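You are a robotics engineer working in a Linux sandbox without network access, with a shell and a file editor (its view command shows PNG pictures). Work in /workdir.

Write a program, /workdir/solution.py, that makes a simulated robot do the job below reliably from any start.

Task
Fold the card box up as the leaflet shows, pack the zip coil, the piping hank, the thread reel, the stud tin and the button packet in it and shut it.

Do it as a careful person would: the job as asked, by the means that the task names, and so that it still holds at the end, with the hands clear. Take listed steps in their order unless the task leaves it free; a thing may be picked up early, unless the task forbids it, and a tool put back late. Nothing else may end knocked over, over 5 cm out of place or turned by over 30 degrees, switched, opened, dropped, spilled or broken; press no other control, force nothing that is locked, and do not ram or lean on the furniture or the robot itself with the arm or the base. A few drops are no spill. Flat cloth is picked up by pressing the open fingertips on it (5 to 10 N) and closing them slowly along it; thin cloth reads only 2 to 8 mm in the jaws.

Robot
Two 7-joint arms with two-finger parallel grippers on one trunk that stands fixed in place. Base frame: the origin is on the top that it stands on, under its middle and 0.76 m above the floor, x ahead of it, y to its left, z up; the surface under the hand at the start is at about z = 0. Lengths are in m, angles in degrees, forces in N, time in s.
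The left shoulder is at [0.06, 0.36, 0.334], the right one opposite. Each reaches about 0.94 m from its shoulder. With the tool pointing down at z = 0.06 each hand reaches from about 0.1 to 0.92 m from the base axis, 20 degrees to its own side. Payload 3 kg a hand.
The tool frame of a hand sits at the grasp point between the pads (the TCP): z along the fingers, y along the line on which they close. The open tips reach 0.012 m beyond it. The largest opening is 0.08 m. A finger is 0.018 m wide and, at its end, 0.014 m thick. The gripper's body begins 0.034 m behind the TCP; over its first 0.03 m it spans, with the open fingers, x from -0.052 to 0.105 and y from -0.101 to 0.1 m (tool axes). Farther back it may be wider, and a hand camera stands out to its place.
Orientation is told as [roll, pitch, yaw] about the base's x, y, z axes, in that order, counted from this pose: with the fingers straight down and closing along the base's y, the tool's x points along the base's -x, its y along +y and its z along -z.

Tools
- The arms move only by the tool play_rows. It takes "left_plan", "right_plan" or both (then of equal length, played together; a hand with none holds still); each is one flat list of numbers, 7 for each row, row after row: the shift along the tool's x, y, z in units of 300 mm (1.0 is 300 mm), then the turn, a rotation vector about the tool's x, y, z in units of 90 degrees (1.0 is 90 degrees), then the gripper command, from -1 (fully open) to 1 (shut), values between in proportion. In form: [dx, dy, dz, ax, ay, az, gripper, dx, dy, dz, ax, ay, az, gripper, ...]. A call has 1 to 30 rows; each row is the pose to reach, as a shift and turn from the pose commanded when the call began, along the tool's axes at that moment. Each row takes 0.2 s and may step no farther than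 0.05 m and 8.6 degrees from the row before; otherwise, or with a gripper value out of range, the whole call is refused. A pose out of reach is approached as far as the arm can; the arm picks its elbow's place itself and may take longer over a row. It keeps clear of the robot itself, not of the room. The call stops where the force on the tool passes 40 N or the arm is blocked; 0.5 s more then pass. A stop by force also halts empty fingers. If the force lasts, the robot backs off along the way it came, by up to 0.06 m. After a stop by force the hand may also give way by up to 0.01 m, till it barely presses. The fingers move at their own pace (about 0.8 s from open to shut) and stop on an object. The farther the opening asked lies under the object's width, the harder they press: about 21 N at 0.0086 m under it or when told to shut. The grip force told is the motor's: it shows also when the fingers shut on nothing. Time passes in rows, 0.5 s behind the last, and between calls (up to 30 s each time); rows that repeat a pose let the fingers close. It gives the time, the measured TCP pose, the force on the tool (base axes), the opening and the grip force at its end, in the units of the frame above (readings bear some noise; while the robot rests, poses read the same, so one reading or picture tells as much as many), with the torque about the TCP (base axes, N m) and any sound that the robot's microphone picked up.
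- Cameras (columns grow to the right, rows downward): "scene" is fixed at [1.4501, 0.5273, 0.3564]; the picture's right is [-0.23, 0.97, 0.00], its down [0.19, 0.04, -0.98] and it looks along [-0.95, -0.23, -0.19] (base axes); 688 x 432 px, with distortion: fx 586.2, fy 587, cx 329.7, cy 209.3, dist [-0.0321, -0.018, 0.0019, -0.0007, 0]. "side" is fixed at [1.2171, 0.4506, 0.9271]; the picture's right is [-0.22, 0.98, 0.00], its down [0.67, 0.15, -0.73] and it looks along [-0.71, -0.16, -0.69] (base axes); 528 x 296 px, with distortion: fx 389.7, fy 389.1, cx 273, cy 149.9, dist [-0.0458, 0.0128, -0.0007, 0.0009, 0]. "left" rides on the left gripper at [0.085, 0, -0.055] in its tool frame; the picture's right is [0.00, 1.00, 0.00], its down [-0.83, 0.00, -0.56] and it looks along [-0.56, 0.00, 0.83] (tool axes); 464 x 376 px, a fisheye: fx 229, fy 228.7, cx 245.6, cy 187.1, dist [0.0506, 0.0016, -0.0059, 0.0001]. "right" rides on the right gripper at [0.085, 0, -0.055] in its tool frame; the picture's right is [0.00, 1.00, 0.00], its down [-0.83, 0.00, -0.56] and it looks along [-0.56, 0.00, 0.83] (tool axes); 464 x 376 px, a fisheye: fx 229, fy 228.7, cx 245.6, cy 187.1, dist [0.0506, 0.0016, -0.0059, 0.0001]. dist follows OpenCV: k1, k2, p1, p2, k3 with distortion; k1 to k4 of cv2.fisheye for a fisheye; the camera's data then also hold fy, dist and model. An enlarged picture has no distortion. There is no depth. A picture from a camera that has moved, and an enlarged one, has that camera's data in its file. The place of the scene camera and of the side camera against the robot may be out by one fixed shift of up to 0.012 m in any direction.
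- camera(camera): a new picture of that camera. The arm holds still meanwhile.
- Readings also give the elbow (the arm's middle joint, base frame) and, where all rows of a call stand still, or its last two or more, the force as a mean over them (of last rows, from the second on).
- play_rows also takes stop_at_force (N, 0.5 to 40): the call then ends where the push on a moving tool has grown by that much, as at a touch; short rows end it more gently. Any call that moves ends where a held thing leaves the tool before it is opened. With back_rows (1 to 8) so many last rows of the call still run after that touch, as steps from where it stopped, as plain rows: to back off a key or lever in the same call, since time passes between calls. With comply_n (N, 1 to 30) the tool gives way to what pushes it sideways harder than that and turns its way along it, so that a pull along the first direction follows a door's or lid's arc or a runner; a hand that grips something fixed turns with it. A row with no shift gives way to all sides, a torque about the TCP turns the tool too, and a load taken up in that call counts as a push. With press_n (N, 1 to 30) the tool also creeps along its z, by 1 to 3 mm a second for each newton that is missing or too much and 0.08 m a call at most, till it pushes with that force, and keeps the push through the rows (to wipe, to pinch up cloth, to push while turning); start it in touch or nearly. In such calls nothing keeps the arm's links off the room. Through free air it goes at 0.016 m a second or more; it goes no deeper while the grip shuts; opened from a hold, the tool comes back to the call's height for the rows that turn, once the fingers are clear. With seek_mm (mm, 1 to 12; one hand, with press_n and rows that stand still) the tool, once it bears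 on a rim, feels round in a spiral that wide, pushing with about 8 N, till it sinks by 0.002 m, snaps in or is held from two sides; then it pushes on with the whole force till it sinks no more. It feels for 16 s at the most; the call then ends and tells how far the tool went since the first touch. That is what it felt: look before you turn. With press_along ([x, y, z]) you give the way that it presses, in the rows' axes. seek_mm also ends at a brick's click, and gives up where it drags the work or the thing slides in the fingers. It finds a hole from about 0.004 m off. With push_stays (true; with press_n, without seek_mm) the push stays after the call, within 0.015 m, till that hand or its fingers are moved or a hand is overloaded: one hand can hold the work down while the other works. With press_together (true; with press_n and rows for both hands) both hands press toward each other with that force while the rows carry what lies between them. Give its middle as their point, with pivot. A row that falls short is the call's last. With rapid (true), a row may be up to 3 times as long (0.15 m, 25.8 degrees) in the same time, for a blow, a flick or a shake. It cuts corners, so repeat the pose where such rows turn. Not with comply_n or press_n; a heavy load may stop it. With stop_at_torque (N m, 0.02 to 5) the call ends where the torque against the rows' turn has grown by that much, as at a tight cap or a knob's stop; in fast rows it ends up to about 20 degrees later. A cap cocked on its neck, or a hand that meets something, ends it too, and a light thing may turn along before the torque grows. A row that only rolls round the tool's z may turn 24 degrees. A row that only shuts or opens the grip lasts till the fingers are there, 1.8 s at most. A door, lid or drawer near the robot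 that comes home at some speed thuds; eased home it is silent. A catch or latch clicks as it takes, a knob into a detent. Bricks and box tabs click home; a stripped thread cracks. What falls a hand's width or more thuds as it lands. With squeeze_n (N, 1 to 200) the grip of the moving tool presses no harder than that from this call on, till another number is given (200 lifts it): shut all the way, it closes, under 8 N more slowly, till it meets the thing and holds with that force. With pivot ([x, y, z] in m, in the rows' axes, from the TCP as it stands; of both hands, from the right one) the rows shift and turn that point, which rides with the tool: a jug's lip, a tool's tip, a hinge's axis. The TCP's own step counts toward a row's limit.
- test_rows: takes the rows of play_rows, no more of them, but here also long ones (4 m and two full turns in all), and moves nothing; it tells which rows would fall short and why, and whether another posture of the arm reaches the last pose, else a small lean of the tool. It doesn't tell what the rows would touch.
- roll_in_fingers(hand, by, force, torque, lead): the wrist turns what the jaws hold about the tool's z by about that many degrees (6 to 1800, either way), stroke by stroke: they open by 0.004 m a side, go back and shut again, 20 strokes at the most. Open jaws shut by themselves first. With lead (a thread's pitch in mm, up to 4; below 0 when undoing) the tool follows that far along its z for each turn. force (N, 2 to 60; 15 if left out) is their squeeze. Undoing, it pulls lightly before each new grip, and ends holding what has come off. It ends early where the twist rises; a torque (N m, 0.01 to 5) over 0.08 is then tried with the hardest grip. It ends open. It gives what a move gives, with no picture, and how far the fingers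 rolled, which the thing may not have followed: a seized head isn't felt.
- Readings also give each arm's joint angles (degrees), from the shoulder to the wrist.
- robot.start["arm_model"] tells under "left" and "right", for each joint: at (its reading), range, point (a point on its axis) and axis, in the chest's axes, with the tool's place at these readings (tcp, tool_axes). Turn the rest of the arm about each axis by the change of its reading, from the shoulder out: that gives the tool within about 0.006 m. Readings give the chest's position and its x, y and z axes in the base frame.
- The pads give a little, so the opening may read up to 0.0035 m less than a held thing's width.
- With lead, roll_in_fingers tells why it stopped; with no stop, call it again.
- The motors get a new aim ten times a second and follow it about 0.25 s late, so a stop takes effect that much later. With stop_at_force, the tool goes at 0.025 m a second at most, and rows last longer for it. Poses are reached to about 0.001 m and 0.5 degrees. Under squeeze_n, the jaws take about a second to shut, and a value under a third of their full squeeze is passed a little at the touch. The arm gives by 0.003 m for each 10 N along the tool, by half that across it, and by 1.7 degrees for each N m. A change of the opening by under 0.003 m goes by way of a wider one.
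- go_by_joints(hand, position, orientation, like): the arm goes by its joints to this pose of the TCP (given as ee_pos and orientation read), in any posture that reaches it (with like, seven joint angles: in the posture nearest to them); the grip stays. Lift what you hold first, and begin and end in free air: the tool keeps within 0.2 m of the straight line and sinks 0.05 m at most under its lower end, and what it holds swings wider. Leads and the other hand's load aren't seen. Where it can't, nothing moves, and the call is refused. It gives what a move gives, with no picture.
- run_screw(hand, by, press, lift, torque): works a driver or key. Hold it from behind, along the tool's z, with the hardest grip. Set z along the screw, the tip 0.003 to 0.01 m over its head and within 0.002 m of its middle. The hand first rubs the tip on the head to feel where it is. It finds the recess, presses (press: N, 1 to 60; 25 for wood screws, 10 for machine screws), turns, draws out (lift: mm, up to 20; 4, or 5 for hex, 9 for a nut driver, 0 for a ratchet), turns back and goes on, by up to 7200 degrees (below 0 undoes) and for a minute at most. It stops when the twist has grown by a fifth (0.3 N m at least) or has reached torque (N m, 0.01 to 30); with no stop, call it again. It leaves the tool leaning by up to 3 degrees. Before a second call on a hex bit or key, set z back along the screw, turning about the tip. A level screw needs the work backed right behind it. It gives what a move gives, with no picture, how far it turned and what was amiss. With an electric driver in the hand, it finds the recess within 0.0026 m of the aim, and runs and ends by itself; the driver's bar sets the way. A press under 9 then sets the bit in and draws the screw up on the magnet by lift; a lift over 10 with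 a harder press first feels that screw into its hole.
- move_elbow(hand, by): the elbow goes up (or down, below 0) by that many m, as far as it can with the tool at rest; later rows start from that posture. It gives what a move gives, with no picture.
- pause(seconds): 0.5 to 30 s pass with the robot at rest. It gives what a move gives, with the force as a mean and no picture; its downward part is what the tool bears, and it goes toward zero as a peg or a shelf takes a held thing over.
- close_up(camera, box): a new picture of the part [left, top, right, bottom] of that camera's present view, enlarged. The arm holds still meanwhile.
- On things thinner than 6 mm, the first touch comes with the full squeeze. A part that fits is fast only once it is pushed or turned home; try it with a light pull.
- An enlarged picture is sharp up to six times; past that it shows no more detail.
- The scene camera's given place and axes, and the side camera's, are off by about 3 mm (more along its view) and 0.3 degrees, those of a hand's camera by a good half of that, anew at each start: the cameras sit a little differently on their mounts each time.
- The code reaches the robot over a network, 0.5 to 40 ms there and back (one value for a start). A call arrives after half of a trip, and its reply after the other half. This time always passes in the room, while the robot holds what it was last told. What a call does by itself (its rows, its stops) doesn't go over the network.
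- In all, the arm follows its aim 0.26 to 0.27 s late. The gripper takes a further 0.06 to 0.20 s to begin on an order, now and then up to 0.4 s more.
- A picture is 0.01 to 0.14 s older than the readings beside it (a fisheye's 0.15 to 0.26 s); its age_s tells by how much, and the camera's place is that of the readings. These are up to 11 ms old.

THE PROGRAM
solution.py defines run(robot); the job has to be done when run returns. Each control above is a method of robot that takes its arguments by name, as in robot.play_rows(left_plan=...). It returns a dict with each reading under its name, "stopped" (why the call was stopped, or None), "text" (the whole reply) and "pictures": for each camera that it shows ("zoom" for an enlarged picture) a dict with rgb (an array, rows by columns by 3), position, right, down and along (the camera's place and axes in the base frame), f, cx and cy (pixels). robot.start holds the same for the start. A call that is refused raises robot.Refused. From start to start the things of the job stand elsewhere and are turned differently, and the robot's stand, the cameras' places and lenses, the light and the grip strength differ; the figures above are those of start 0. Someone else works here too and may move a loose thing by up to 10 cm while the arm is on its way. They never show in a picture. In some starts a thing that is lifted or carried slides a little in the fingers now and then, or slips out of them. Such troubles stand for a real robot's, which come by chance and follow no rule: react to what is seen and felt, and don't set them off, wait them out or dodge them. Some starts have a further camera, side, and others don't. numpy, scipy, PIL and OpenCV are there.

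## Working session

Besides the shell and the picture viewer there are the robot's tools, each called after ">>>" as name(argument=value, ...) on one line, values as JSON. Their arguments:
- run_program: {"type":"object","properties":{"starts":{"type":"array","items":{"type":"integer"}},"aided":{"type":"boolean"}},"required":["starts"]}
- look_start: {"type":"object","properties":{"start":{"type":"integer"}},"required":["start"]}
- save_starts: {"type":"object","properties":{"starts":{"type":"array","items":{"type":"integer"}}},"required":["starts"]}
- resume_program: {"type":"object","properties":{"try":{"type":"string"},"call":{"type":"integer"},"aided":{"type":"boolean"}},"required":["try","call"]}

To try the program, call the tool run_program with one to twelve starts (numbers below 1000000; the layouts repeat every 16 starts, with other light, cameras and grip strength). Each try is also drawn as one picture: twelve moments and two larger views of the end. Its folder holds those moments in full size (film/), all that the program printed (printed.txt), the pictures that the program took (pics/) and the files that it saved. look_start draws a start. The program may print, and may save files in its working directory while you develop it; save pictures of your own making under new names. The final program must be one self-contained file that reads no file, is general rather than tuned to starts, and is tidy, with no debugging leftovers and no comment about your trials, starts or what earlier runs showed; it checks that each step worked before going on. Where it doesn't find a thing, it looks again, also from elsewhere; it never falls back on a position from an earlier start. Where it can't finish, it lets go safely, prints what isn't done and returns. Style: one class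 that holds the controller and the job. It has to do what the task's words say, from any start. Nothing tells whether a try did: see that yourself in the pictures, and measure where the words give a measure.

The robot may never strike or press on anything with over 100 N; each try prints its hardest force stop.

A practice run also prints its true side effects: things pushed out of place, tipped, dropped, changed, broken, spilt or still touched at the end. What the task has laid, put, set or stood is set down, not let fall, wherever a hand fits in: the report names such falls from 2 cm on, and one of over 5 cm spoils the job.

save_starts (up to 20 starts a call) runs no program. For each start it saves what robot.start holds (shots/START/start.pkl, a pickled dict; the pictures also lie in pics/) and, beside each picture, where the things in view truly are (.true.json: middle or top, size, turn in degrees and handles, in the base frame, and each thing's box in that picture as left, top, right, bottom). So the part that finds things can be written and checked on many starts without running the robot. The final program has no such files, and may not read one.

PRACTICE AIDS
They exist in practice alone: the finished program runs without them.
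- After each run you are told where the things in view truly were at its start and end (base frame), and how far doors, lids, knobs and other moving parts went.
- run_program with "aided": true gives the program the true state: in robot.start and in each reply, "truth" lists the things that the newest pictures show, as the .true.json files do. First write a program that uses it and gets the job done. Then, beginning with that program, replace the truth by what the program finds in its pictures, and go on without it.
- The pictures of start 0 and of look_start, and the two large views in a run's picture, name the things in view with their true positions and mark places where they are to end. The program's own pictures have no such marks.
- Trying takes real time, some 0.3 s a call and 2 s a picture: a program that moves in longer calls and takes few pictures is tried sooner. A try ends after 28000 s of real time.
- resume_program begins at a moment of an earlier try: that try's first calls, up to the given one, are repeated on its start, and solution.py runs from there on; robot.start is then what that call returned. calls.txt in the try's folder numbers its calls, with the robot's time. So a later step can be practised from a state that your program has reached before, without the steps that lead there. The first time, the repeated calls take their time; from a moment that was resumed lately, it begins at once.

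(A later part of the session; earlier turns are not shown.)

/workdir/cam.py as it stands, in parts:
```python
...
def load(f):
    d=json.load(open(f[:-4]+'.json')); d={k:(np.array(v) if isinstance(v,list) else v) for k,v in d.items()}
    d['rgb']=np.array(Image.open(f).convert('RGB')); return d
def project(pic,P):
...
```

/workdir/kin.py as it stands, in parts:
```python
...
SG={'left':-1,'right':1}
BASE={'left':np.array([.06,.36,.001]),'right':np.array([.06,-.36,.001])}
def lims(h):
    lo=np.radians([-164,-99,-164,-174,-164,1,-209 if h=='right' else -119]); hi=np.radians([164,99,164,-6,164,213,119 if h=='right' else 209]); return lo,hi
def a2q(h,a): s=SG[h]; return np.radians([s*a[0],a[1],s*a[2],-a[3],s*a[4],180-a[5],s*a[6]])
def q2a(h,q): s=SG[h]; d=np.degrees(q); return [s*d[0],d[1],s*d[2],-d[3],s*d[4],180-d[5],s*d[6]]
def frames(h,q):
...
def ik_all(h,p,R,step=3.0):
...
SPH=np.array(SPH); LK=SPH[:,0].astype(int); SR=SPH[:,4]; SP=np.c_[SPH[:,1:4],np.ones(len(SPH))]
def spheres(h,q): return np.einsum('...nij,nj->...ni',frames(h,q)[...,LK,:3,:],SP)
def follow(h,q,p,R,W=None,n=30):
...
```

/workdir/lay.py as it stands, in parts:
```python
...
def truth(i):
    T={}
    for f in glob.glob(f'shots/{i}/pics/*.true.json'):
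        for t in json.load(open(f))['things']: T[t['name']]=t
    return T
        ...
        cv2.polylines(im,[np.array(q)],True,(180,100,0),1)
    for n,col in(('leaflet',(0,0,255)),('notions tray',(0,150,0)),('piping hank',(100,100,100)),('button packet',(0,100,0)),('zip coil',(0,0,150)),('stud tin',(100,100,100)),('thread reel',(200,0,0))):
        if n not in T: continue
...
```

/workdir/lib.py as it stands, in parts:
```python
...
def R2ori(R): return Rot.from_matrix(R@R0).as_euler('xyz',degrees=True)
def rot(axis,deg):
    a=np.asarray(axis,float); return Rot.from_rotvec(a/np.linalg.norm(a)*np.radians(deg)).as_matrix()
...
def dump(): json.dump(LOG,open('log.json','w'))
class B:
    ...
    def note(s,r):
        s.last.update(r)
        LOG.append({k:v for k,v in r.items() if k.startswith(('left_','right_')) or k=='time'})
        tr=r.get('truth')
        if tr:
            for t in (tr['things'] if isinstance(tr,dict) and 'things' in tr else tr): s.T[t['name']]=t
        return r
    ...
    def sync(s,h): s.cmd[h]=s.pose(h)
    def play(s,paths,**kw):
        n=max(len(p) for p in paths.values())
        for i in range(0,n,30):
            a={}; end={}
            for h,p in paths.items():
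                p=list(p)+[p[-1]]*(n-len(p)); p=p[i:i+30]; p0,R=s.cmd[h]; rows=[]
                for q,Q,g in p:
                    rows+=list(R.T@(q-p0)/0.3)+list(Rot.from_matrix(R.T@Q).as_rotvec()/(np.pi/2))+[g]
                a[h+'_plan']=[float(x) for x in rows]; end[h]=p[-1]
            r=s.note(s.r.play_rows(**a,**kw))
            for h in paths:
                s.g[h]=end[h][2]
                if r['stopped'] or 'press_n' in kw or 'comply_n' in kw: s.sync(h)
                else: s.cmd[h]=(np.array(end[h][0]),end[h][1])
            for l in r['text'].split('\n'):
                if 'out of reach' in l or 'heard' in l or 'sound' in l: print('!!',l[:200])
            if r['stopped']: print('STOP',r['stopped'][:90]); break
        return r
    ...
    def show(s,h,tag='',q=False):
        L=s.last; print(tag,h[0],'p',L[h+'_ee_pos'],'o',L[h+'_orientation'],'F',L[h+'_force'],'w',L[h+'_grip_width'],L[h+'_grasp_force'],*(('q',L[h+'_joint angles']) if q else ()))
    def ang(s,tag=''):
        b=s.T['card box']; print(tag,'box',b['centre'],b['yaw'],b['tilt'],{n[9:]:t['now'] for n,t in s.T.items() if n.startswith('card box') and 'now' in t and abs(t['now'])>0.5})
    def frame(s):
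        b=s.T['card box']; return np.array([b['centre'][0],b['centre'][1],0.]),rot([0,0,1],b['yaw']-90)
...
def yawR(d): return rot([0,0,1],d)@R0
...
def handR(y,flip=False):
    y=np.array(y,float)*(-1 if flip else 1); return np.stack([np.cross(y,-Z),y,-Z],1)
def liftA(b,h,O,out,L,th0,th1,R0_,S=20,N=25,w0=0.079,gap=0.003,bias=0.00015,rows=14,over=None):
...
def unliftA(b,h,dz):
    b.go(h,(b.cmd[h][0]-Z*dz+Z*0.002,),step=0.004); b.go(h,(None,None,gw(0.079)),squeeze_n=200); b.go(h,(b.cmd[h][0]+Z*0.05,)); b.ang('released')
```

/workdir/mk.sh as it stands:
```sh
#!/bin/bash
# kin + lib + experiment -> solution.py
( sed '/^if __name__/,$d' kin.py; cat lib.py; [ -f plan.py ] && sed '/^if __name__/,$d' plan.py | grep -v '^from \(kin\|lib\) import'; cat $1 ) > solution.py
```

View /workdir/w/o.png

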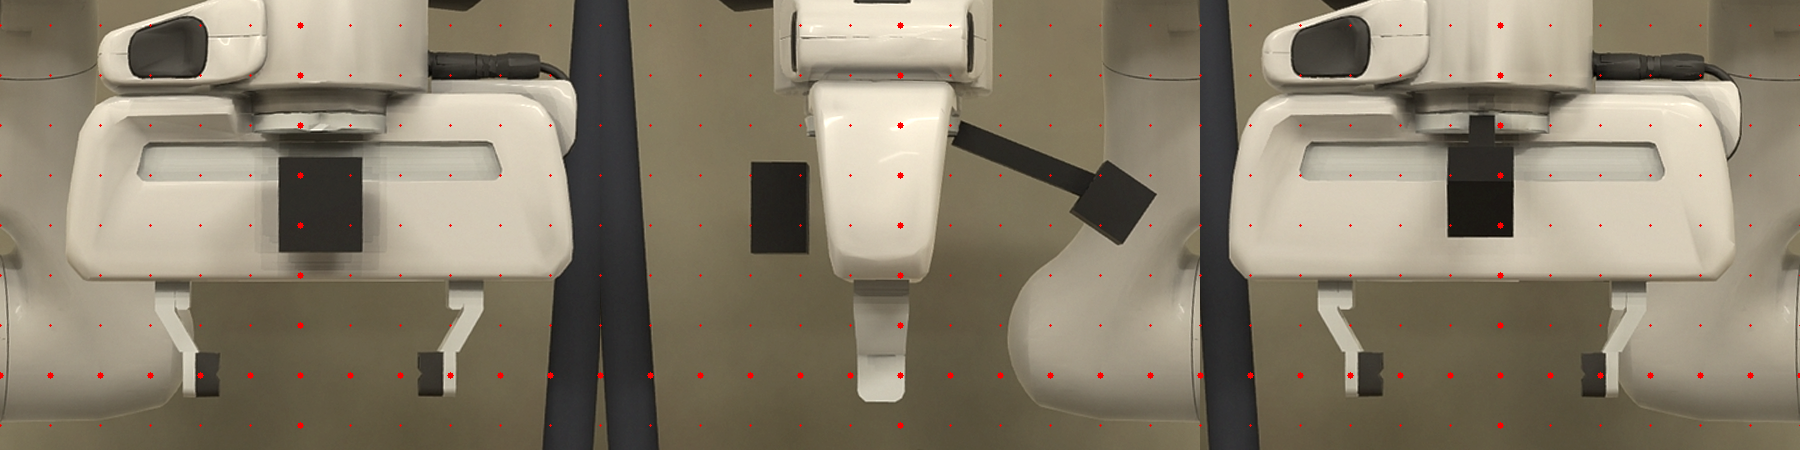

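```bash
cd /workdir
python3 - <<'EOF'
from cam import *
from lay import truth
ims=[]
for i,cam in ((0,'scene'),(4,'scene'),(7,'side'),(11,'scene')):
    pic=load(f'shots/{i}/pics/000_{cam}.png'); t=truth(i)['leaflet']; a=np.radians(t['yaw']); c=np.array(t['centre'][:2]+[0]); e=np.array([np.cos(a),np.sin(a),0]); n=np.array([np.sin(a),-np.cos(a),0])
    im=cv2.resize(pic['rgb'],None,fx=2,fy=2); 
    def ln(P,col): cv2.polylines(im,[(project(pic,np.array(P))*2+.5).astype(np.int32)],False,col,1)
    for d,col in ((0.12,(255,0,0)),):
        ln([c+e*.21+n*.0965,c-e*.21+n*.0965,c-e*.21+n*(.0965-d)+[0,0,.265],c+e*.21+n*(.0965-d)+[0,0,.265],c+e*.21+n*.0965],col)
    ln([c-e*.21+n*.0965,c-e*.21-n*.0965],(0,255,0))
    for y in (-.02,.02): ln([[0,y,z] for z in np.linspace(0,.9,10)],(0,255,255))
    for y in (.285,.435): ln([[0.06,y,z] for z in np.linspace(0,.15,3)],(0,255,255))
    ims.append(cv2.resize(im,(960,603)))
Image.fromarray(np.vstack([np.hstack(ims[:2]),np.hstack(ims[2:])])).save('w/o.png')
EOF
```

```text
(no output)
```

View /workdir/w/o.png

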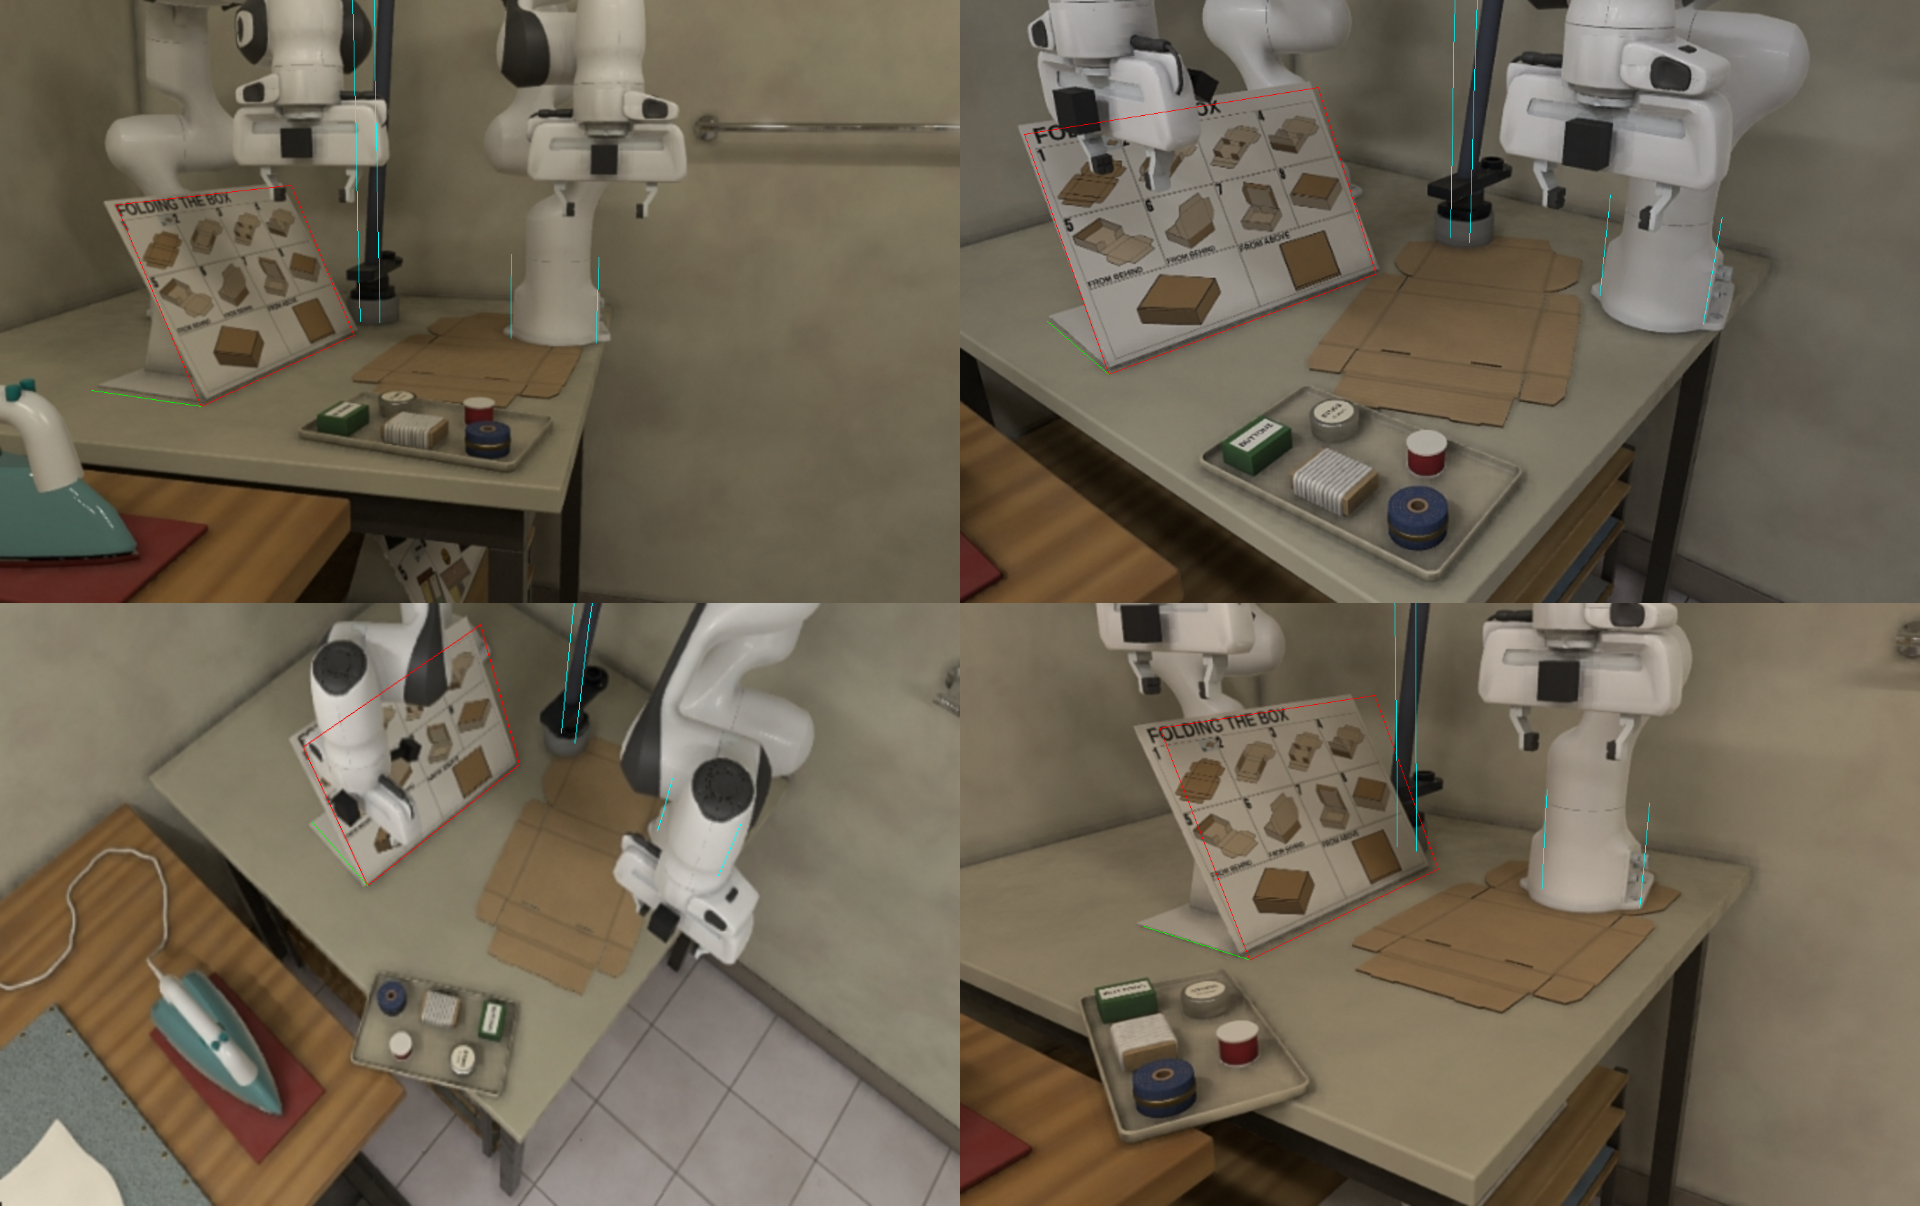

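```bash
cd /workdir && cat > plan.py <<'EOF'
from kin import *
from lib import *
# name: parent, hinge point (u,v), outward direction, outline (mm)
def rect(u0,u1,v0,v1): return [(u0,v0),(u1,v0),(u1,v1),(u0,v1)]
PAN={'floor':(None,(0,0),(1,0),rect(-86.5,86.5,-101.5,101.5)),
 'front wall':('floor',(86.5,0),(1,0),rect(86.5,139.5,-103,103)),'wall top':('front wall',(139.5,0),(1,0),rect(139.5,146.5,-99,99)),
 'inner wall':('wall top',(146.5,0),(1,0),rect(146.5,197.5,-98,98)),'back wall':('floor',(-86.5,0),(-1,0),rect(-139.5,-86.5,-103,103)),
 'lid':('back wall',(-139.5,0),(-1,0),rect(-304,-139.5,-96,96)),'tuck':('lid',(-304,0),(-1,0),[(-304,-93),(-304,93),(-353,82),(-353,-82)])}
for sg,n in ((1,'right'),(-1,'left')):
    PAN[n+' side']=('floor',(0,101.5*sg),(0,sg),rect(-83.5,83.5,101.5*sg,154.5*sg))
    PAN[n+' lid wing']=('lid',(-222,96*sg),(0,sg),[(-146,96*sg),(-299,96*sg),(-281,143.5*sg),(-195,143.5*sg)])
    for e,m in ((1,'front'),(-1,'back')):
        PAN[f'{n} {m} ear']=(n+' side',(83.5*e,128.7*sg),(e,0),[(83.5*e,104.5*sg),(143*e,104.5*sg),(143*e,143*sg),(124*e,153*sg),(83.5*e,153*sg)])
def panels(c,F,A):
    T={}
    for n,(par,hp,o,_) in PAN.items():
        if par is None: T[n]=(F,c); continue
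        Q=rot(np.cross([*o,0],Z),A.get(n,0)); H=np.array([*hp,1.5])/1e3; R,t=T[par]; T[n]=(R@Q,t+R@(H-Q@H))
    return T
PBOX={n:(np.r_[np.min(p[3],0),0]/1e3,np.r_[np.max(p[3],0),3]/1e3) for n,p in PAN.items()}
def boxdist(P,R,t,lo,hi):
    L=(P-t)@R; D=np.maximum(lo-L,L-hi); return np.linalg.norm(np.maximum(D,0),axis=-1)+np.minimum(D.max(-1),0)
def hand_points():
    P=[]
    for y in np.linspace(-.1,.1,26):
        for x,z in ((-.019,-.0345),(-.01,-.0345),(0,-.0345),(.01,-.0345),(.019,-.0345),(-.023,-.046),(.023,-.046),(-.026,-.06),(.026,-.06),(-.027,-.08),(.027,-.08),(-.028,-.105),(.028,-.105)): P.append((x,y,z))
    for y in (-.101,.101):
        for z in (-.046,-.06,-.08,-.1): P.append((0,y,z))
    for y in (-.016,0,.016):
        for x,z in ((-.052,-.045),(-.04,-.045),(-.052,-.06),(-.052,-.081),(.075,-.063),(.096,-.049),(.11,-.069),(.06,-.077),(.04,-.087)): P.append((x,y,z))
    return np.array(P)
HP=hand_points()
def finger_points(w): return np.array([(x,s*(w/2+y),z) for s in (1,-1) for x in (-.01,.01) for y,z in ((.019,-.014),(.025,-.024),(.025,-.034))])
TIPS=np.array([(0,s*.047,z,1) for s in (1,0,-1) for z in (0.,-.02)])
ARM=LK>=2; WR=LK>=4; SH=LK<=1
class Plan:
    def __init__(s): s.leaf=None; s.tray=None; s.box=None; s.rng=np.random.default_rng(0)
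    def set_leaf(s,centre,yaw):
        a=np.radians(yaw); e=np.array([np.cos(a),np.sin(a),0]); n=np.array([np.sin(a),-np.cos(a),0]); up=Z*np.cos(.52)-n*np.sin(.52)
        s.leaf=(np.stack([e,up,np.cross(e,up)],1),np.array([*centre[:2],0])+n*.0965,np.array([-.21,0,-.004]),np.array([.21,.305,.004]))
    def set_tray(s,centre,yaw): s.tray=(rot(Z,yaw),np.array([*centre[:2],0.]),np.array([-.08,-.135,-.01]),np.array([.08,.135,.033]))
    def fixed(s,h,S):
        """clearance of spheres S (...,n,3) from the table, leaflet, pole, feet and the arm's own shoulder"""
        A=S[...,ARM,:]; r=SR[ARM]
        d=np.minimum((boxdist(A,*s.leaf)-r).min(-1)-.01,(S[...,ARM&(LK<7),2]-SR[ARM&(LK<7)]).min(-1)-.07)
        d=np.minimum(d,(np.hypot(A[...,0]+.11*A[...,2],A[...,1])-r-np.where(A[...,2]<.16,.055,.025)).min(-1)-.015)
        for b in BASE.values():
            W=S[...,WR,:]-b; d=np.minimum(d,(np.sqrt(W[...,0]**2+W[...,1]**2+np.maximum(W[...,2]-.12,0)**2)-SR[WR]-.068).min(-1)-.02)
        d=np.minimum(d,(A[...,0]-r).min(-1)+.3)
        return np.minimum(d,s.gap(S[...,WR,:],SR[WR],S[...,SH,:],SR[SH])+.012)
    def gap(s,A,ra,Bs,rb):
        D=(A*A).sum(-1)[...,:,None]+(Bs*Bs).sum(-1)[...,None,:]-2*A@np.swapaxes(Bs,-1,-2)
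        return (np.sqrt(np.maximum(D,0))-ra[:,None]-rb).min((-1,-2))-.022
    def hand_room(s,p,R,w,T,skip=()):
        P=p+np.vstack([HP,finger_points(w)])@R.T; d=P[:,2].min()-.003
        for n,(Q,t) in T.items():
            if n not in skip: d=min(d,boxdist(P,Q,t,*PBOX[n]).min())
        return min(d,boxdist(P,*s.tray).min())
    def follow(s,h,Q,p,R):
        lo,hi=lims(h)
        for i in range(4):
            T=frames(h,Q); z=T[:,:7,:3,2]; E=T[:,7]; J=np.concatenate([np.cross(z,E[:,None,:3,3]-T[:,:7,:3,3]),z],2)
            D=R@E[:,:3,:3].transpose(0,2,1); e=np.c_[p-E[:,:3,3],.5*np.stack([D[:,2,1]-D[:,1,2],D[:,0,2]-D[:,2,0],D[:,1,0]-D[:,0,1]],1)]
            Q=Q+(J@np.linalg.solve(J.transpose(0,2,1)@J+1e-4*np.eye(6),e[...,None]))[...,0]
        return Q,np.abs(e).max(1)
    def postures(s,h,options,other=None,keep=60):
        """options: (poses, merit); returns [(score, option index, joint path, spheres)]"""
        lo,hi=lims(h); Q=[]; I=[]
        for i,(poses,m) in enumerate(options):
            q=ik_all(h,*poses[0][:2],step=5.); q=q[(np.abs(q[:,2])<2.2)&(np.abs(q[:,4])<2.4)&(np.abs(q[:,0])<2.2)]; Q.append(q); I+=[i]*len(q)
        if not I: return []
        Q=np.vstack(Q); I=np.array(I); P=np.array([[w[0] for w in o[0]] for o in options]); R=np.array([[w[1] for w in o[0]] for o in options])
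        sc=np.full(len(Q),.035); path=np.zeros((len(Q),0,7))
        for k in range(P.shape[1]):
            if k: Q,e=s.follow(h,Q,P[I,k],R[I,k]); sc=np.where(e>.003,-1,sc)
            S=spheres(h,Q); sc=np.minimum(sc,s.fixed(h,S)); m=np.minimum(Q-lo,hi-Q); m[:,3]=np.minimum(m[:,3]*2,-.6-Q[:,3])
            sc=np.minimum(sc,(m.min(1)-.06)*.15)
            if other is not None: sc=np.minimum(sc,s.gap(S,SR,other[0],other[1]))
            path=np.concatenate([path,Q[:,None]],1); ok=sc>-.012; Q,I,sc,path=Q[ok],I[ok],sc[ok],path[ok]
            if not len(Q): return []
        merit=np.array([o[1] for o in options])[I]-.002*np.abs(path[:,0,2])-.002*np.abs(path[:,0,4])-.0015*np.abs(path[:,0]-s.q[h]).sum(1)
        out=[]
        for j in np.argsort(-(sc+merit)):
            if all(np.abs(path[j,0]-o[3][0]).max()>.3 for o in out): out.append((sc[j],merit[j],I[j],path[j]))
            if len(out)>=keep: break
        return out
    def trunk(s,h): return BASE[h]+np.array([[0,0,.17],[0,0,.25],[0,0,.333]]),np.full(3,.06)
    def pair(s,optL,optR):
        A=s.postures('left',optL,s.trunk('right'),40); Bb=s.postures('right',optR,s.trunk('left'),40)
        if not A or not Bb: return None
        SA=spheres('left',np.array([a[3] for a in A])); SB=spheres('right',np.array([a[3] for a in Bb])); best=None
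        for i in np.argsort([-a[0]-a[1] for a in A]):
            a=A[i]
            if best is not None and a[0]+a[1]+max(x[1] for x in Bb)<best[0]: break
            g=s.gap(SA[i][None,:,None],SR,SB[:,None],SR).min((1,2)); cl=np.minimum(np.minimum(g,a[0]),[x[0] for x in Bb])
            v=cl+a[1]+np.array([x[1] for x in Bb])+np.minimum(cl,0)*5; j=v.argmax()
            if best is None or v[j]>best[0]: best=(v[j],cl[j],a,Bb[j])
        return best
    def free(s,h,Q,qo):
        T=frames(h,Q); S=np.einsum('...nij,nj->...ni',T[...,LK,:3,:],SP); o='left' if h=='right' else 'right'
        d=np.minimum(s.fixed(h,S),s.gap(S,SR,spheres(o,qo),SR))
        P=np.concatenate([S[:,WR],np.einsum('kij,nj->kni',T[:,7,:3],TIPS)],1); r=np.r_[SR[WR],np.full(len(TIPS),.018)]
        d=np.minimum(d,(P[...,2]-r).min(-1)-.03); d=np.minimum(d,(boxdist(P,*s.leaf)-r).min(-1)-.01)
        for n,(R,t) in s.box.items(): d=np.minimum(d,(boxdist(P,R,t,*PBOX[n])-r).min(-1)-.008)
        return d
    def route(s,h,q0,q1,qo):
        ends=s.free(h,np.array([q0,q1]),qo); lo,hi=lims(h)
        def ok(a,b):
            n=int(np.abs(b-a).max()/.06)+2; Q=a+(b-a)*np.linspace(0,1,n)[:,None]
            need=np.minimum(.012,np.minimum(ends[0]-.002+.03*np.abs(Q-q0).max(1),ends[1]-.002+.03*np.abs(Q-q1).max(1)))
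            return (s.free(h,Q,qo)>need).all()
        if ends[1]<-.015: return None
        if ok(q0,q1): return [q1]
        trees=[[(q0,None)],[(q1,None)]]
        for it in range(400):
            A,Bt=trees[it%2],trees[1-it%2]
            x=np.clip(q0+(q1-q0)*s.rng.uniform(-.1,1.1)+s.rng.normal(0,.25+it*.002,7),lo+.1,hi-.1)
            i=np.argmin([np.linalg.norm(x-n[0]) for n in A]); d=x-A[i][0]; x=A[i][0]+d*min(1,.6/np.abs(d).max())
            if not ok(A[i][0],x): continue
            A.append((x,i)); j=np.argmin([np.linalg.norm(x-n[0]) for n in Bt])
            if ok(x,Bt[j][0]):
                def back(t,k): return [t[k][0]]+(back(t,t[k][1]) if t[k][1] is not None else [])
                path=back(A,len(A)-1)[::-1]+back(Bt,j); path=path[::-1] if it%2 else path; out=[path[0]]; k=0
                while k<len(path)-1:
                    k=next(m for m in range(len(path)-1,k,-1) if m==k+1 or ok(path[k],path[m])); out.append(path[k])
                return out[1:]
        return None
def tilts(yaws,tl=(0,20,35),dirs=range(0,360,45)):
    for y in yaws:
        for t in tl:
            for d in (dirs if t else [0]): yield rot([-np.sin(np.radians(d)),np.cos(np.radians(d)),0],t)@yawR(y),t
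class W(B,Plan):
    def __init__(s,robot):
        B.__init__(s,robot); Plan.__init__(s); s.A={}; s.update()
    @property
    def q(s): return {h:a2q(h,s.last[h+'_joint angles']) for h in SG}
    def update(s):
        s.set_leaf(s.T['leaflet']['centre'],s.T['leaflet']['yaw']) if 'leaflet' in s.T else None
        s.set_tray(s.T['notions tray']['centre'],s.T['notions tray']['yaw']) if 'notions tray' in s.T else None
        for n,t in s.T.items():
            if n.startswith('card box ') and 'now' in t: s.A[n[9:].replace('tuck flap','tuck')]=t['now']
        s.c,s.F=s.frame(); s.box=panels(s.c,s.F,s.A)
    def P(s,u,v,z): return s.c+s.F@np.array([u,v,z])
    def travel(s,h,q1):
        o='left' if h=='right' else 'right'
        if np.abs(q1-s.q[h]).max()<.01: return True
        r=s.route(h,s.q[h],q1,s.q[o])
        if r is None: return False
        for q in r:
            a=s.q[h]; n=1
            while True:
                Tp=frames(h,a+(q-a)*np.linspace(0,1,8*n+1)[:,None])[:,7,:3,3]; k=np.linspace(0,1,9)[:,None]
                if all(np.linalg.norm(Tp[8*i:8*i+9]-(Tp[8*i]*(1-k)+Tp[8*i+8]*k),axis=1).max()<.12 and Tp[8*i:8*i+9,2].min()>min(Tp[8*i,2],Tp[8*i+8,2])-.03 for i in range(n)): break
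                n+=1
            for i in range(1,n+1):
                x=a+(q-a)*i/n; T=frames(h,x)[7]
                rep=s.note(s.r.go_by_joints(hand=h,position=list(T[:3,3]),orientation=list(R2ori(T[:3,:3])),like=q2a(h,x))); s.cmd[h]=(T[:3,3],T[:3,:3])
                if rep['stopped']: print('TRAVEL STOP',rep['stopped'][:150]); s.sync(h)
                if np.abs(s.q[h]-x).max()>.15: print('posture off',np.degrees(s.q[h]-x).round())
        return True
    def parks(s,h):
        Qs={'left':[(-20,-35,0,-100,0,75,-20),(30,-35,0,-125,0,95,30),(90,-30,0,-130,0,100,60),(-20,-30,0,-135,0,105,-20)],'right':[(20,-20,0,-125,0,105,0),(40,-10,0,-110,0,100,0)]}[h]
        return [([(T[:3,3],T[:3,:3])],0.) for T in frames(h,np.radians(Qs))[:,7]]+[([s.cmd[h]],.005)]
    def stage(s,opts):
        """opts: {hand: options}; brings both arms to the first pose of the best pair"""
        t=time.time(); best=s.pair(*[opts[h] if h in opts else s.parks(h) for h in ('left','right')])
        if best is None: raise RuntimeError('no posture')
        goal={'left':best[2][3][0],'right':best[3][3][0]}
        print('stage clear %.3f'%best[1],{h:R2ori(frames(h,q)[7,:3,:3]).round().tolist() for h,q in goal.items()},'%.1fs'%(time.time()-t))
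        for h,o in (('left','right'),('right','left')):
            if s.route(h,s.q[h],goal[h],s.q[o]) is not None and s.route(o,s.q[o],goal[o],goal[h]) is not None:
                s.travel(h,goal[h]); s.travel(o,goal[o]); break
        else:
            assert s.travel('right',np.radians((20,-20,0,-125,0,105,0))) and s.travel('left',goal['left']) and s.travel('right',goal['right'])
        return {'left':best[2][2],'right':best[3][2]}
    def solo(s,h,options):
        o='left' if h=='right' else 'right'; r=s.postures(h,options,(spheres(o,s.q[o]),SR),6)
        for a in r:
            if s.travel(h,a[3][0]): print('solo clear %.3f'%a[0],R2ori(s.cmd[h][1]).round()); return a[2]
        raise RuntimeError('no posture')
EOF
python3 - <<'EOF'
s=open('/workdir/lib.py').read()
s=s.replace("if r['stopped'] or 'press_n' in kw","if r['stopped'] or 'out of reach' in r['text'] or 'press_n' in kw")
open('/workdir/lib.py','w').write(s)
EOF
cat > e.py <<'EOF'
def lift_options(b,O,out,L,th0):
    ax=np.cross(out,Z); opts=[]; s=L*np.cos(np.radians(th0))-0.036
    for flip in (0,1):
        R=handR(out,flip); p=O+out*s
        opts.append(([(p+Z*.075,R),(p+Z*.015,R),(p+Z*.03-out*.012,rot(ax,17)@R),(p+Z*.04-out*.025,rot(ax,35)@R),(p+Z*.09-out*.025,rot(ax,35)@R)],0.))
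    return opts
def run(robot):
    b=W(robot); h='right'
    for sg,nm,u in ((1,'right',0.06),(-1,'left',0.0)):
        for k in range(3):
            b.update(); out=b.F[:,1]*sg; O=b.P(u,0.1015*sg,0)
            th=b.A.get(nm+' side',0)
            if th>25: break
            if k==0:
                o=lift_options(b,O,out,.053,th); R=o[b.stage({h:o})[h]][0][0][1]; b.note(robot.camera(camera='right'))
            dz=liftA(b,h,O,out,0.053,th,58,R); unliftA(b,h,dz)
    dump()
EOF
./mk.sh e.py; cat > fake.py <<'EOF'
import pickle,json,glob,numpy as np
class Fake:
    class Refused(Exception): pass
    def __init__(s,i):
        s.start=pickle.load(open(f'shots/{i}/start.pkl','rb')); T={}
        for f in glob.glob(f'shots/{i}/pics/*.true.json'):
            for t in json.load(open(f))['things']: T[t['name']]=t
        s.start['truth']=list(T.values())
    def go_by_joints(s,hand,position,orientation,like): return {'stopped':None,'text':'',hand+'_ee_pos':position,hand+'_orientation':orientation,hand+'_joint angles':like}
EOF
python3 - <<'EOF'
from solution import *
from fake import Fake
for i in (7,4,0,6,11):
  b=W(Fake(i))
  for sg,u in ((1,.06),(-1,0)):
    for h in ('right','left'):
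      try: t=time.time(); print(i,sg,h,end=' '); b.stage({h:lift_options(b,b.P(u,.1015*sg,0),b.F[:,1]*sg,.053,0)}); print('    total %.1f'%(time.time()-t))
      except RuntimeError as e: print(e)
EOF
```

```text
7 1 right stage clear 0.027 {'left': [-0.0, 0.0, -0.0], 'right': [0.0, -0.0, 17.0]} 0.1s
    total 0.1
7 1 left stage clear 0.007 {'left': [0.0, 0.0, -163.0], 'right': [-0.0, -0.0, 40.0]} 0.0s
    total 0.3
7 -1 right stage clear 0.027 {'left': [-0.0, 0.0, 0.0], 'right': [0.0, 0.0, 17.0]} 0.1s
    total 0.2
7 -1 left stage clear 0.023 {'left': [-0.0, 0.0, 17.0], 'right': [-0.0, -0.0, 40.0]} 0.0s
    total 0.1
4 1 right stage clear 0.027 {'left': [-0.0, 0.0, -0.0], 'right': [-0.0, 0.0, 22.0]} 0.1s
    total 0.2
4 1 left stage clear 0.000 {'left': [0.0, -0.0, -158.0], 'right': [-0.0, -0.0, 40.0]} 0.0s
    total 0.2
4 -1 right stage clear 0.026 {'left': [-0.0, 0.0, 0.0], 'right': [0.0, -0.0, 22.0]} 0.1s
    total 0.1
4 -1 left stage clear 0.026 {'left': [0.0, 0.0, 22.0], 'right': [-0.0, -0.0, 40.0]} 0.0s
    total 0.1
0 1 right stage clear 0.027 {'left': [-0.0, 0.0, -0.0], 'right': [-0.0, 0.0, -3.0]} 0.0s
    total 0.1
0 1 left stage clear 0.013 {'left': [-0.0, -0.0, 177.0], 'right': [-0.0, -0.0, 40.0]} 0.0s
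    total 0.3
0 -1 right stage clear 0.027 {'left': [0.0, 0.0, -0.0], 'right': [0.0, -0.0, -3.0]} 0.1s
    total 0.2
0 -1 left stage clear 0.024 {'left': [0.0, 0.0, 177.0], 'right': [-0.0, -0.0, 40.0]} 0.0s
    total 0.3
6 1 right no posture
6 1 left no posture
6 -1 right stage clear 0.021 {'left': [-0.0, 0.0, 30.0], 'right': [0.0, -0.0, -168.0]} 0.1s
    total 0.1
6 -1 left stage clear -0.012 {'left': [0.0, 0.0, -168.0], 'right': [-0.0, -0.0, 40.0]} 0.0s
    total 0.1
11 1 right no posture
11 1 left stage clear 0.016 {'left': [-0.0, 0.0, 180.0], 'right': [-0.0, 0.0, 0.0]} 0.0s
    total 0.1
11 -1 right stage clear 0.003 {'left': [-0.0, 0.0, 0.0], 'right': [0.0, 0.0, -0.0]} 0.0s
    total 0.7
11 -1 left no posture
```

>>> run_program(starts=[7], aided=true)

```text
start 7: the program ran to its end; ended at 96 s after 62 calls; force stops 6, the hardest at 40 N; side effects: none; picture: runs/023_start7/film.png
truly, at the start (base frame, m): card box middle [0.264, 0.223, 0.002], turned 107.0 degrees; zip coil middle [0.663, 0.121, 0.017], turned 29.0 degrees; card box inside top [0.263, 0.222, 0.003], turned 107.0 degrees; piping hank middle [0.619, 0.2, 0.016], turned 29.0 degrees; thread reel middle [0.71, 0.193, 0.018], turned 29.0 degrees; stud tin middle [0.655, 0.288, 0.015], turned 29.0 degrees; button packet middle [0.573, 0.283, 0.016], turned 29.0 degrees; card box right front ear middle [0.334, 0.378, 0.002], turned to -0.0 degrees (shut 90.0, open 0.0); card box left front ear middle [0.41, 0.134, 0.002], turned to -0.0 degrees (shut 90.0, open 0.0); leaflet middle [0.324, -0.156, 0.133], turned 174.0 degrees; card box inner wall middle [0.429, 0.274, 0.002], turned to -0.0 degrees (shut 90.0, open 0.0); card box wall top middle [0.401, 0.265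, 0.002], turned to -0.0 degrees (shut 90.0, open 0.0); card box right side middle [0.226, 0.345, 0.002], turned to 0.0 degrees (shut 90.0, open 0.0); card box front wall middle [0.372, 0.256, 0.002], turned to -0.0 degrees (shut 90.0, open 0.0); notions tray middle [0.651, 0.217, 0.006], turned 29.0 degrees; card box left side middle [0.302, 0.1, 0.002], turned to 0.0 degrees (shut 90.0, open 0.0)
truly, at the end (base frame, m): card box middle [0.255, 0.209, 0.002], turned 104.0 degrees; zip coil middle [0.663, 0.121, 0.017], turned 29.0 degrees; card box inside top [0.254, 0.209, 0.003], turned 104.0 degrees; piping hank middle [0.619, 0.2, 0.016], turned 29.0 degrees; thread reel middle [0.71, 0.193, 0.018], turned 29.0 degrees; stud tin middle [0.655, 0.288, 0.015], turned 29.0 degrees; button packet middle [0.573, 0.283, 0.016], turned 29.0 degrees; card box left side middle [0.286, 0.084, 0.002], turned to -0.0 degrees (shut 90.0, open 0.0); card box left back ear middle [0.176, 0.058, 0.002], turned to 0.8 degrees (shut 90.0, open 0.0); card box left front ear middle [0.395, 0.111, 0.002], turned to 0.4 degrees (shut 90.0, open 0.0); card box back wall middle [0.145, 0.182, 0.002], turned to -0.0 degrees (shut 90.0, open 0.0); card box front wall middle [0.365, 0.236, 0.002], turned to 0.1 degrees (shut 90.0, open 0.0); leaflet middle [0.324, -0.156, 0.133], turned 174.0 degrees; card box wall top middle [0.394, 0.243, 0.002], turned to -0.1 degrees (shut 90.0, open 0.0); card box left lid wing middle [0.065, 0.042, 0.002], turned to 0.2 degrees (shut 90.0, open 0.0); card box inner wall middle [0.423, 0.25, 0.002], turned to -0.1 degrees (shut 90.0, open 0.0)
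truly, parts that move: card box right front ear turns from 90 (shut) to 0 (open) degrees: -0 at the start, -0 to 1.2 on the way, 0.8 at the end; card box left front ear turns from 90 (shut) to 0 (open) degrees: -0 at the start, -0 to 0.7 on the way, 0.4 at the end; card box inner wall turns from 90 (shut) to 0 (open) degrees: -0 at the start, -0.1 to -0 on the way, -0.1 at the end; card box wall top turns from 90 (shut) to 0 (open) degrees: -0 at the start, -0.1 to -0 on the way, -0.1 at the end; card box right side turns from 90 (shut) to 0 (open) degrees: 0 at the start, 0 to 1.6 on the way, 0.1 at the end; card box front wall turns from 90 (shut) to 0 (open) degrees: -0 at the start, -0 to 0.5 on the way, 0.1 at the end; card box left side turns from 90 (shut) to 0 (open) degrees: 0 at the start, 0 to 1.2 on the way, -0 at the end; iron heat dial turns from 0 (shut) to 270 (open) degrees: 0 at the start, 0 to 0 on the way, 0 at the end
81 0.0
 box [0.273, 0.163, 0.002] 102.0 0 {'right front ear': 1.0}
released box [0.273, 0.159, 0.002] 101.0 0 {'right front ear': 1.0}
pressed r p [0.3104, 0.2873, 0.0139] o [-1.6, -0.1, 16.8] F [-0.8, -8.4, 23.7] w 0.0785 0.3
STOP stopped in row 1 (right hand): the force on the tool passed its limit at 40 N (the reading
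closed r p [0.31, 0.2877, 0.0143] o [-2.1, 0.0, 16.8] F [-0.1, -2.0, 4.5] w 0.0699 0.0
rolled r p [0.3137, 0.2587, 0.0287] o [33.8, -3.6, 16.1] F [-0.4, 1.6, 4.4] w 0.029 0.1
 box [0.272, 0.142, 0.002] 100.0 0 {'right front ear': 0.8}
released box [0.272, 0.14, 0.002] 100.0 0 {'right front ear': 0.8}
stage clear -0.004 {'left': [-0.0, 0.0, -0.0], 'right': [0.0, -0.0, 10.0]} 0.1s
pressed r p [0.2925, 0.0239, 0.0136] o [1.7, -0.1, 10.2] F [-3.4, -3.9, 24.3] w 0.0793 0.3
STOP stopped in row 1 (right hand): the force on the tool passed its limit at 40 N (the reading
closed r p [0.2927, 0.0239, 0.0142] o [1.8, -0.1, 10.1] F [0.7, 0.9, -0.9] w 0.0751 0.1
rolled r p [0.2872, 0.0527, 0.0295] o [-33.8, 0.1, 9.9] F [-1.5, -1.5, 2.4] w 0.0299 0.0
 box [0.267, 0.157, 0.002] 101.0 0 {'right front ear': 0.8}
released box [0.267, 0.161, 0.002] 101.0 0 {'right front ear': 0.8}
pressed r p [0.29, 0.0451, 0.0138] o [1.7, -0.2, 10.3] F [-4.9, -6.5, 26.5] w 0.079 0.0
STOP stopped in row 1 (right hand): the force on the tool passed its limit at 40 N (the reading
closed r p [0.2904, 0.0451, 0.0142] o [1.7, -0.2, 10.3] F [-0.6, -3.2, 7.8] w 0.0732 0.2
STOP stopped in row 3 (right hand): the force on the tool passed its limit at 40 N (the reading
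rolled r p [0.2902, 0.049, 0.0155] o [0.0, -0.3, 10.1] F [-0.1, 1.3, 0.6] w 0.0508 0.3
 box [0.262, 0.179, 0.002] 102.0 0 {'right front ear': 0.8, 'left front ear': 0.7, 'left back ear': 1.1}
released box [0.263, 0.179, 0.002] 102.0 0 {'right front ear': 0.8, 'left front ear': 0.7, 'left back ear': 1.1}
pressed r p [0.2873, 0.0635, 0.0138] o [1.7, -0.1, 10.1] F [-3.8, -8.8, 25.4] w 0.0783 0.0
STOP stopped in row 1 (right hand): the force on the tool passed its limit at 40 N (the reading
closed r p [0.2876, 0.0649, 0.0141] o [2.1, 0.0, 10.0] F [0.9, 0.1, 1.5] w 0.0677 0.1
STOP stopped in row 3 (right hand): the force on the tool passed its limit at 40 N (the reading
rolled r p [0.2877, 0.0662, 0.0152] o [0.7, -0.5, 10.1] F [0.1, -0.3, 0.0] w 0.0468 1.6
 box [0.255, 0.209, 0.002] 104.0 0 {'right front ear': 0.8, 'left back ear': 0.8}
released box [0.255, 0.209, 0.002] 104.0 0 {'right front ear': 0.8, 'left back ear': 0.8}
```

```bash
cd /workdir && sed -n '/^def run/,$p' runs/016_start4/solution.py; cut -c1-150 runs/016_start4/printed.txt | head -30; head -12 runs/023_start7/printed.txt | cut -c1-150
```

```text
def run(robot):
    b=B(robot); h='right'
    b.note(robot.camera(camera='side'))
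    c,F=b.frame()
    P=lambda u,v,z: c+F@np.array([u,v,z])
    u=0.06
    def lift(w,vedge,wend,sq,N,roll,tilt):
        ax=F[:,0]; R=rot(ax,tilt)@F@yawR(180); v=vedge+0.004-w/2
        b.go(h,(P(u,v,0.05),R,gw(w)),(P(u,v,0.025),None,None,0.01),(P(u,v,0.0145),None,None,0.003))
        press(b,h,N); b.show(h,'down')
        b.go(h,(None,None,gw(0.045)),squeeze_n=sq); b.show(h,'sq')
        p=b.cmd[h][0]; m=b.pose(h)[0]; w=b.last[h+'_grip_width']; piv=P(u,v-w/2-0.012,0.003); piv=piv+(p-m)*[0,0,1]
        rows=[]
        for a in np.linspace(0,roll,21)[1:]:
            Q=rot(ax,a); rows.append((piv+Q@(p-piv),Q@R,gw(0.045)))
        for i in range(0,20,5):
            r=b.play({h:rows[i:i+5]}); b.show(h,'rolled'); b.ang()
            if r['stopped'] or b.last[h+'_grasp_force']<2 and not wend: return
        if wend:
            w=b.last[h+'_grip_width']; p,R=b.cmd[h]; yd=R[:,1]*np.sign(R[:,1]@F[:,1]); p=p+[0,0,0.002]
            for ww in np.arange(w-0.008,wend,-0.008):
                b.go(h,(p-yd*(w-ww)/2,None,gw(ww-0.003)),step=0.0015); b.show(h,'close'); b.ang()
    def free():
        b.go(h,(b.pose(h)[0]*[0,0,1]+b.cmd[h][0]*[1,1,0]+[0,0,0.004],),step=0.004)
        w=b.last[h+'_grip_width'];p,R=b.cmd[h]; yd=R[:,1]*np.sign(R[:,1]@F[:,1])
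        b.go(h,(p+yd*(0.08-w)/2,)); b.go(h,(None,None,gw(0.08))); b.go(h,(b.cmd[h][0]+[0,0,0.05],)); b.ang('released')
    th=np.radians(b.T['card box right side']['now'])
    for k in range(4):
        lift(0.076,0.1545,None,14,22,32,-1.3)
        free()
        c,F=b.frame(); th=np.radians(b.T['card box right side']['now'])
        if th>0.2: break
    else: return
    lift(0.076,0.1015+0.053*np.cos(th)+0.001,0.02,12,18,30,0)
    b.note(robot.close_up(camera='scene',box=[330,180,470,290]))
    free()
    c,F=b.frame(); th=b.T['card box right side']['now']; ax=F[:,0]
    def at(t,d=0.036,u=0.04):
        Q=rot(ax,t-90); return P(u,0.1015,0.0015)+Q@np.array([0,0,d+0.012]),Q@F@yawR(180)
    t0=max(th,62)
    b.go(h,(*at(t0,0.07),gw(0.04)),(*at(t0,0.03),None,0.01))
    b.go(h,(None,None,1),squeeze_n=200); b.show(h,'pinch'); b.ang()
    for tt in (90,110,124):
        for t in (tt,):
            b.play({h:[(*at(a,0.03),1) for a in np.linspace(t0,t,10)]}); b.note(robot.pause(seconds=1)); b.show(h,t); print('   T',b.last['right_torque']); b.ang()
        b.go(h,(None,None,gw(0.05))); b.ang('released')
        t0=b.T['card box right side']['now']; c,F=b.frame(); ax=F[:,0]
        b.go(h,at(t0,0.03),step=0.01); b.ang('released')
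        if tt<124: b.go(h,(None,None,1))
    b.note(robot.close_up(camera='scene',box=[330,180,470,290]))
down r p [0.2868, 0.3176, 0.0139] o [1.7, 0.3, -156.7] F [-2.4, -6.3, 20.6] w 0.0764 1.0
sq r p [0.2874, 0.3188, 0.014] o [1.6, 0.4, -156.6] F [-1.7, 0.8, 18.6] w 0.0667 12.5
rolled r p [0.2882, 0.3171, 0.0188] o [-5.8, 0.5, -156.6] F [-1.7, 1.9, 15.6] w 0.0663 13.9
 box [0.279, 0.185, 0.002] 113.0 0 {'right side': 13.2}
rolled r p [0.2893, 0.3143, 0.0249] o [-13.9, 0.7, -156.7] F [-2.4, 3.4, 17.0] w 0.0651 13.7
 box [0.279, 0.185, 0.002] 113.0 0 {'right side': 25.3}
rolled r p [0.2915, 0.3096, 0.027] o [-22.2, 0.3, -156.7] F [-0.7, -2.8, 11.1] w 0.0449 0.0
 box [0.28, 0.182, 0.002] 112.0 0 {'right side': 13.1}
released box [0.279, 0.182, 0.002] 112.0 0 {'right side': 13.1}
down r p [0.2897, 0.3168, 0.0144] o [1.0, 0.2, -158.0] F [-4.2, -4.6, 18.5] w 0.0764 1.3
sq r p [0.291, 0.317, 0.0143] o [1.2, 0.2, -158.0] F [-1.3, -4.2, 18.6] w 0.069 9.9
rolled r p [0.2918, 0.3151, 0.0192] o [-6.3, 0.3, -157.9] F [0.7, -1.3, 15.8] w 0.0669 10.6
 box [0.28, 0.184, 0.002] 112.0 0 {'right side': 23.9}
rolled r p [0.2927, 0.3128, 0.0253] o [-14.1, 0.3, -157.9] F [0.9, 1.6, 12.3] w 0.0627 9.1
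 box [0.28, 0.184, 0.002] 112.0 0 {'right side': 36.3}
rolled r p [0.293, 0.3109, 0.0291] o [-22.4, 0.4, -157.9] F [-1.0, 5.1, 11.6] w 0.05 0.1
 box [0.28, 0.179, 0.002] 112.0 0 {'right side': 41.4}
rolled r p [0.2942, 0.306, 0.0312] o [-29.7, 0.3, -157.8] F [-0.2, 0.7, 10.2] w 0.0457 1.7
 box [0.281, 0.175, 0.002] 112.0 0 {'right side': 45.7}
close r p [0.2957, 0.302, 0.029] o [-30.0, 0.3, -157.8] F [-1.5, 2.6, 6.3] w 0.0341 0.0
 box [0.282, 0.17, 0.002] 111.0 0 {'right side': 20.3}
close r p [0.2967, 0.299, 0.0268] o [-30.0, 0.2, -157.8] F [-2.4, 1.1, 6.4] w 0.0255 0.1
 box [0.282, 0.17, 0.002] 111.0 0 {'right side': 20.3}
close r p [0.2982, 0.2957, 0.0247] o [-30.1, 0.3, -157.9] F [-0.8, 2.1, 5.4] w 0.0184 0.1
 box [0.282, 0.17, 0.002] 111.0 0 {'right side': 20.3}
released box [0.282, 0.168, 0.002] 111.0 0 {'right side': 20.3}
!! right hand out of reach, approached as far as the arm can: row 5 (row 5: the arm would meet the other arm; short by 0.002 m and 4.0 degrees)
pinch r p [0.2779, 0.3149, 0.0812] o [2.5, -0.2, -158.4] F [-0.3, -0.5, 0.3] w 0.0 24.3
 box [0.282, 0.168, 0.002] 111.0 0 {'right side': 20.3}
90 r p [0.2856, 0.2965, 0.0763] o [-25.5, 0.0, -158.4] F [-0.7, 0.3, -0.2] w 0.0 24.2
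stage clear 0.027 {'left': [-0.0, 0.0, -0.0], 'right': [0.0, -0.0, 17.0]} 0.1s
pressed r p [0.2869, 0.3547, 0.0139] o [-1.6, -0.2, 17.1] F [-4.4, -11.6, 25.6] w 0.0798 0.0
closed r p [0.2864, 0.3589, 0.0143] o [-1.8, -0.3, 17.0] F [-2.2, 3.5, 20.8] w 0.0412 22.0
rolled r p [0.2953, 0.3255, 0.0281] o [33.9, 0.0, 17.0] F [0.1, 1.8, 6.8] w 0.0282 0.0
 box [0.268, 0.192, 0.002] 104.0 0 {'right front ear': 1.2}
released box [0.268, 0.19, 0.002] 104.0 0 {'right front ear': 1.2}
pressed r p [0.2976, 0.3202, 0.0138] o [-1.6, 0.0, 17.0] F [-4.7, -12.0, 25.7] w 0.0788 0.1
closed r p [0.2967, 0.324, 0.0141] o [-1.8, -0.3, 16.9] F [-1.6, 3.0, 21.4] w 0.0441 21.9
rolled r p [0.3048, 0.2909, 0.0281] o [33.6, -1.8, 16.7] F [-0.7, 2.6, 6.6] w 0.0281 0.0
 box [0.273, 0.163, 0.002] 102.0 0 {'right front ear': 1.0}
released box [0.273, 0.159, 0.002] 101.0 0 {'right front ear': 1.0}
pressed r p [0.3104, 0.2873, 0.0139] o [-1.6, -0.1, 16.8] F [-0.8, -8.4, 23.7] w 0.0785 0.3
```

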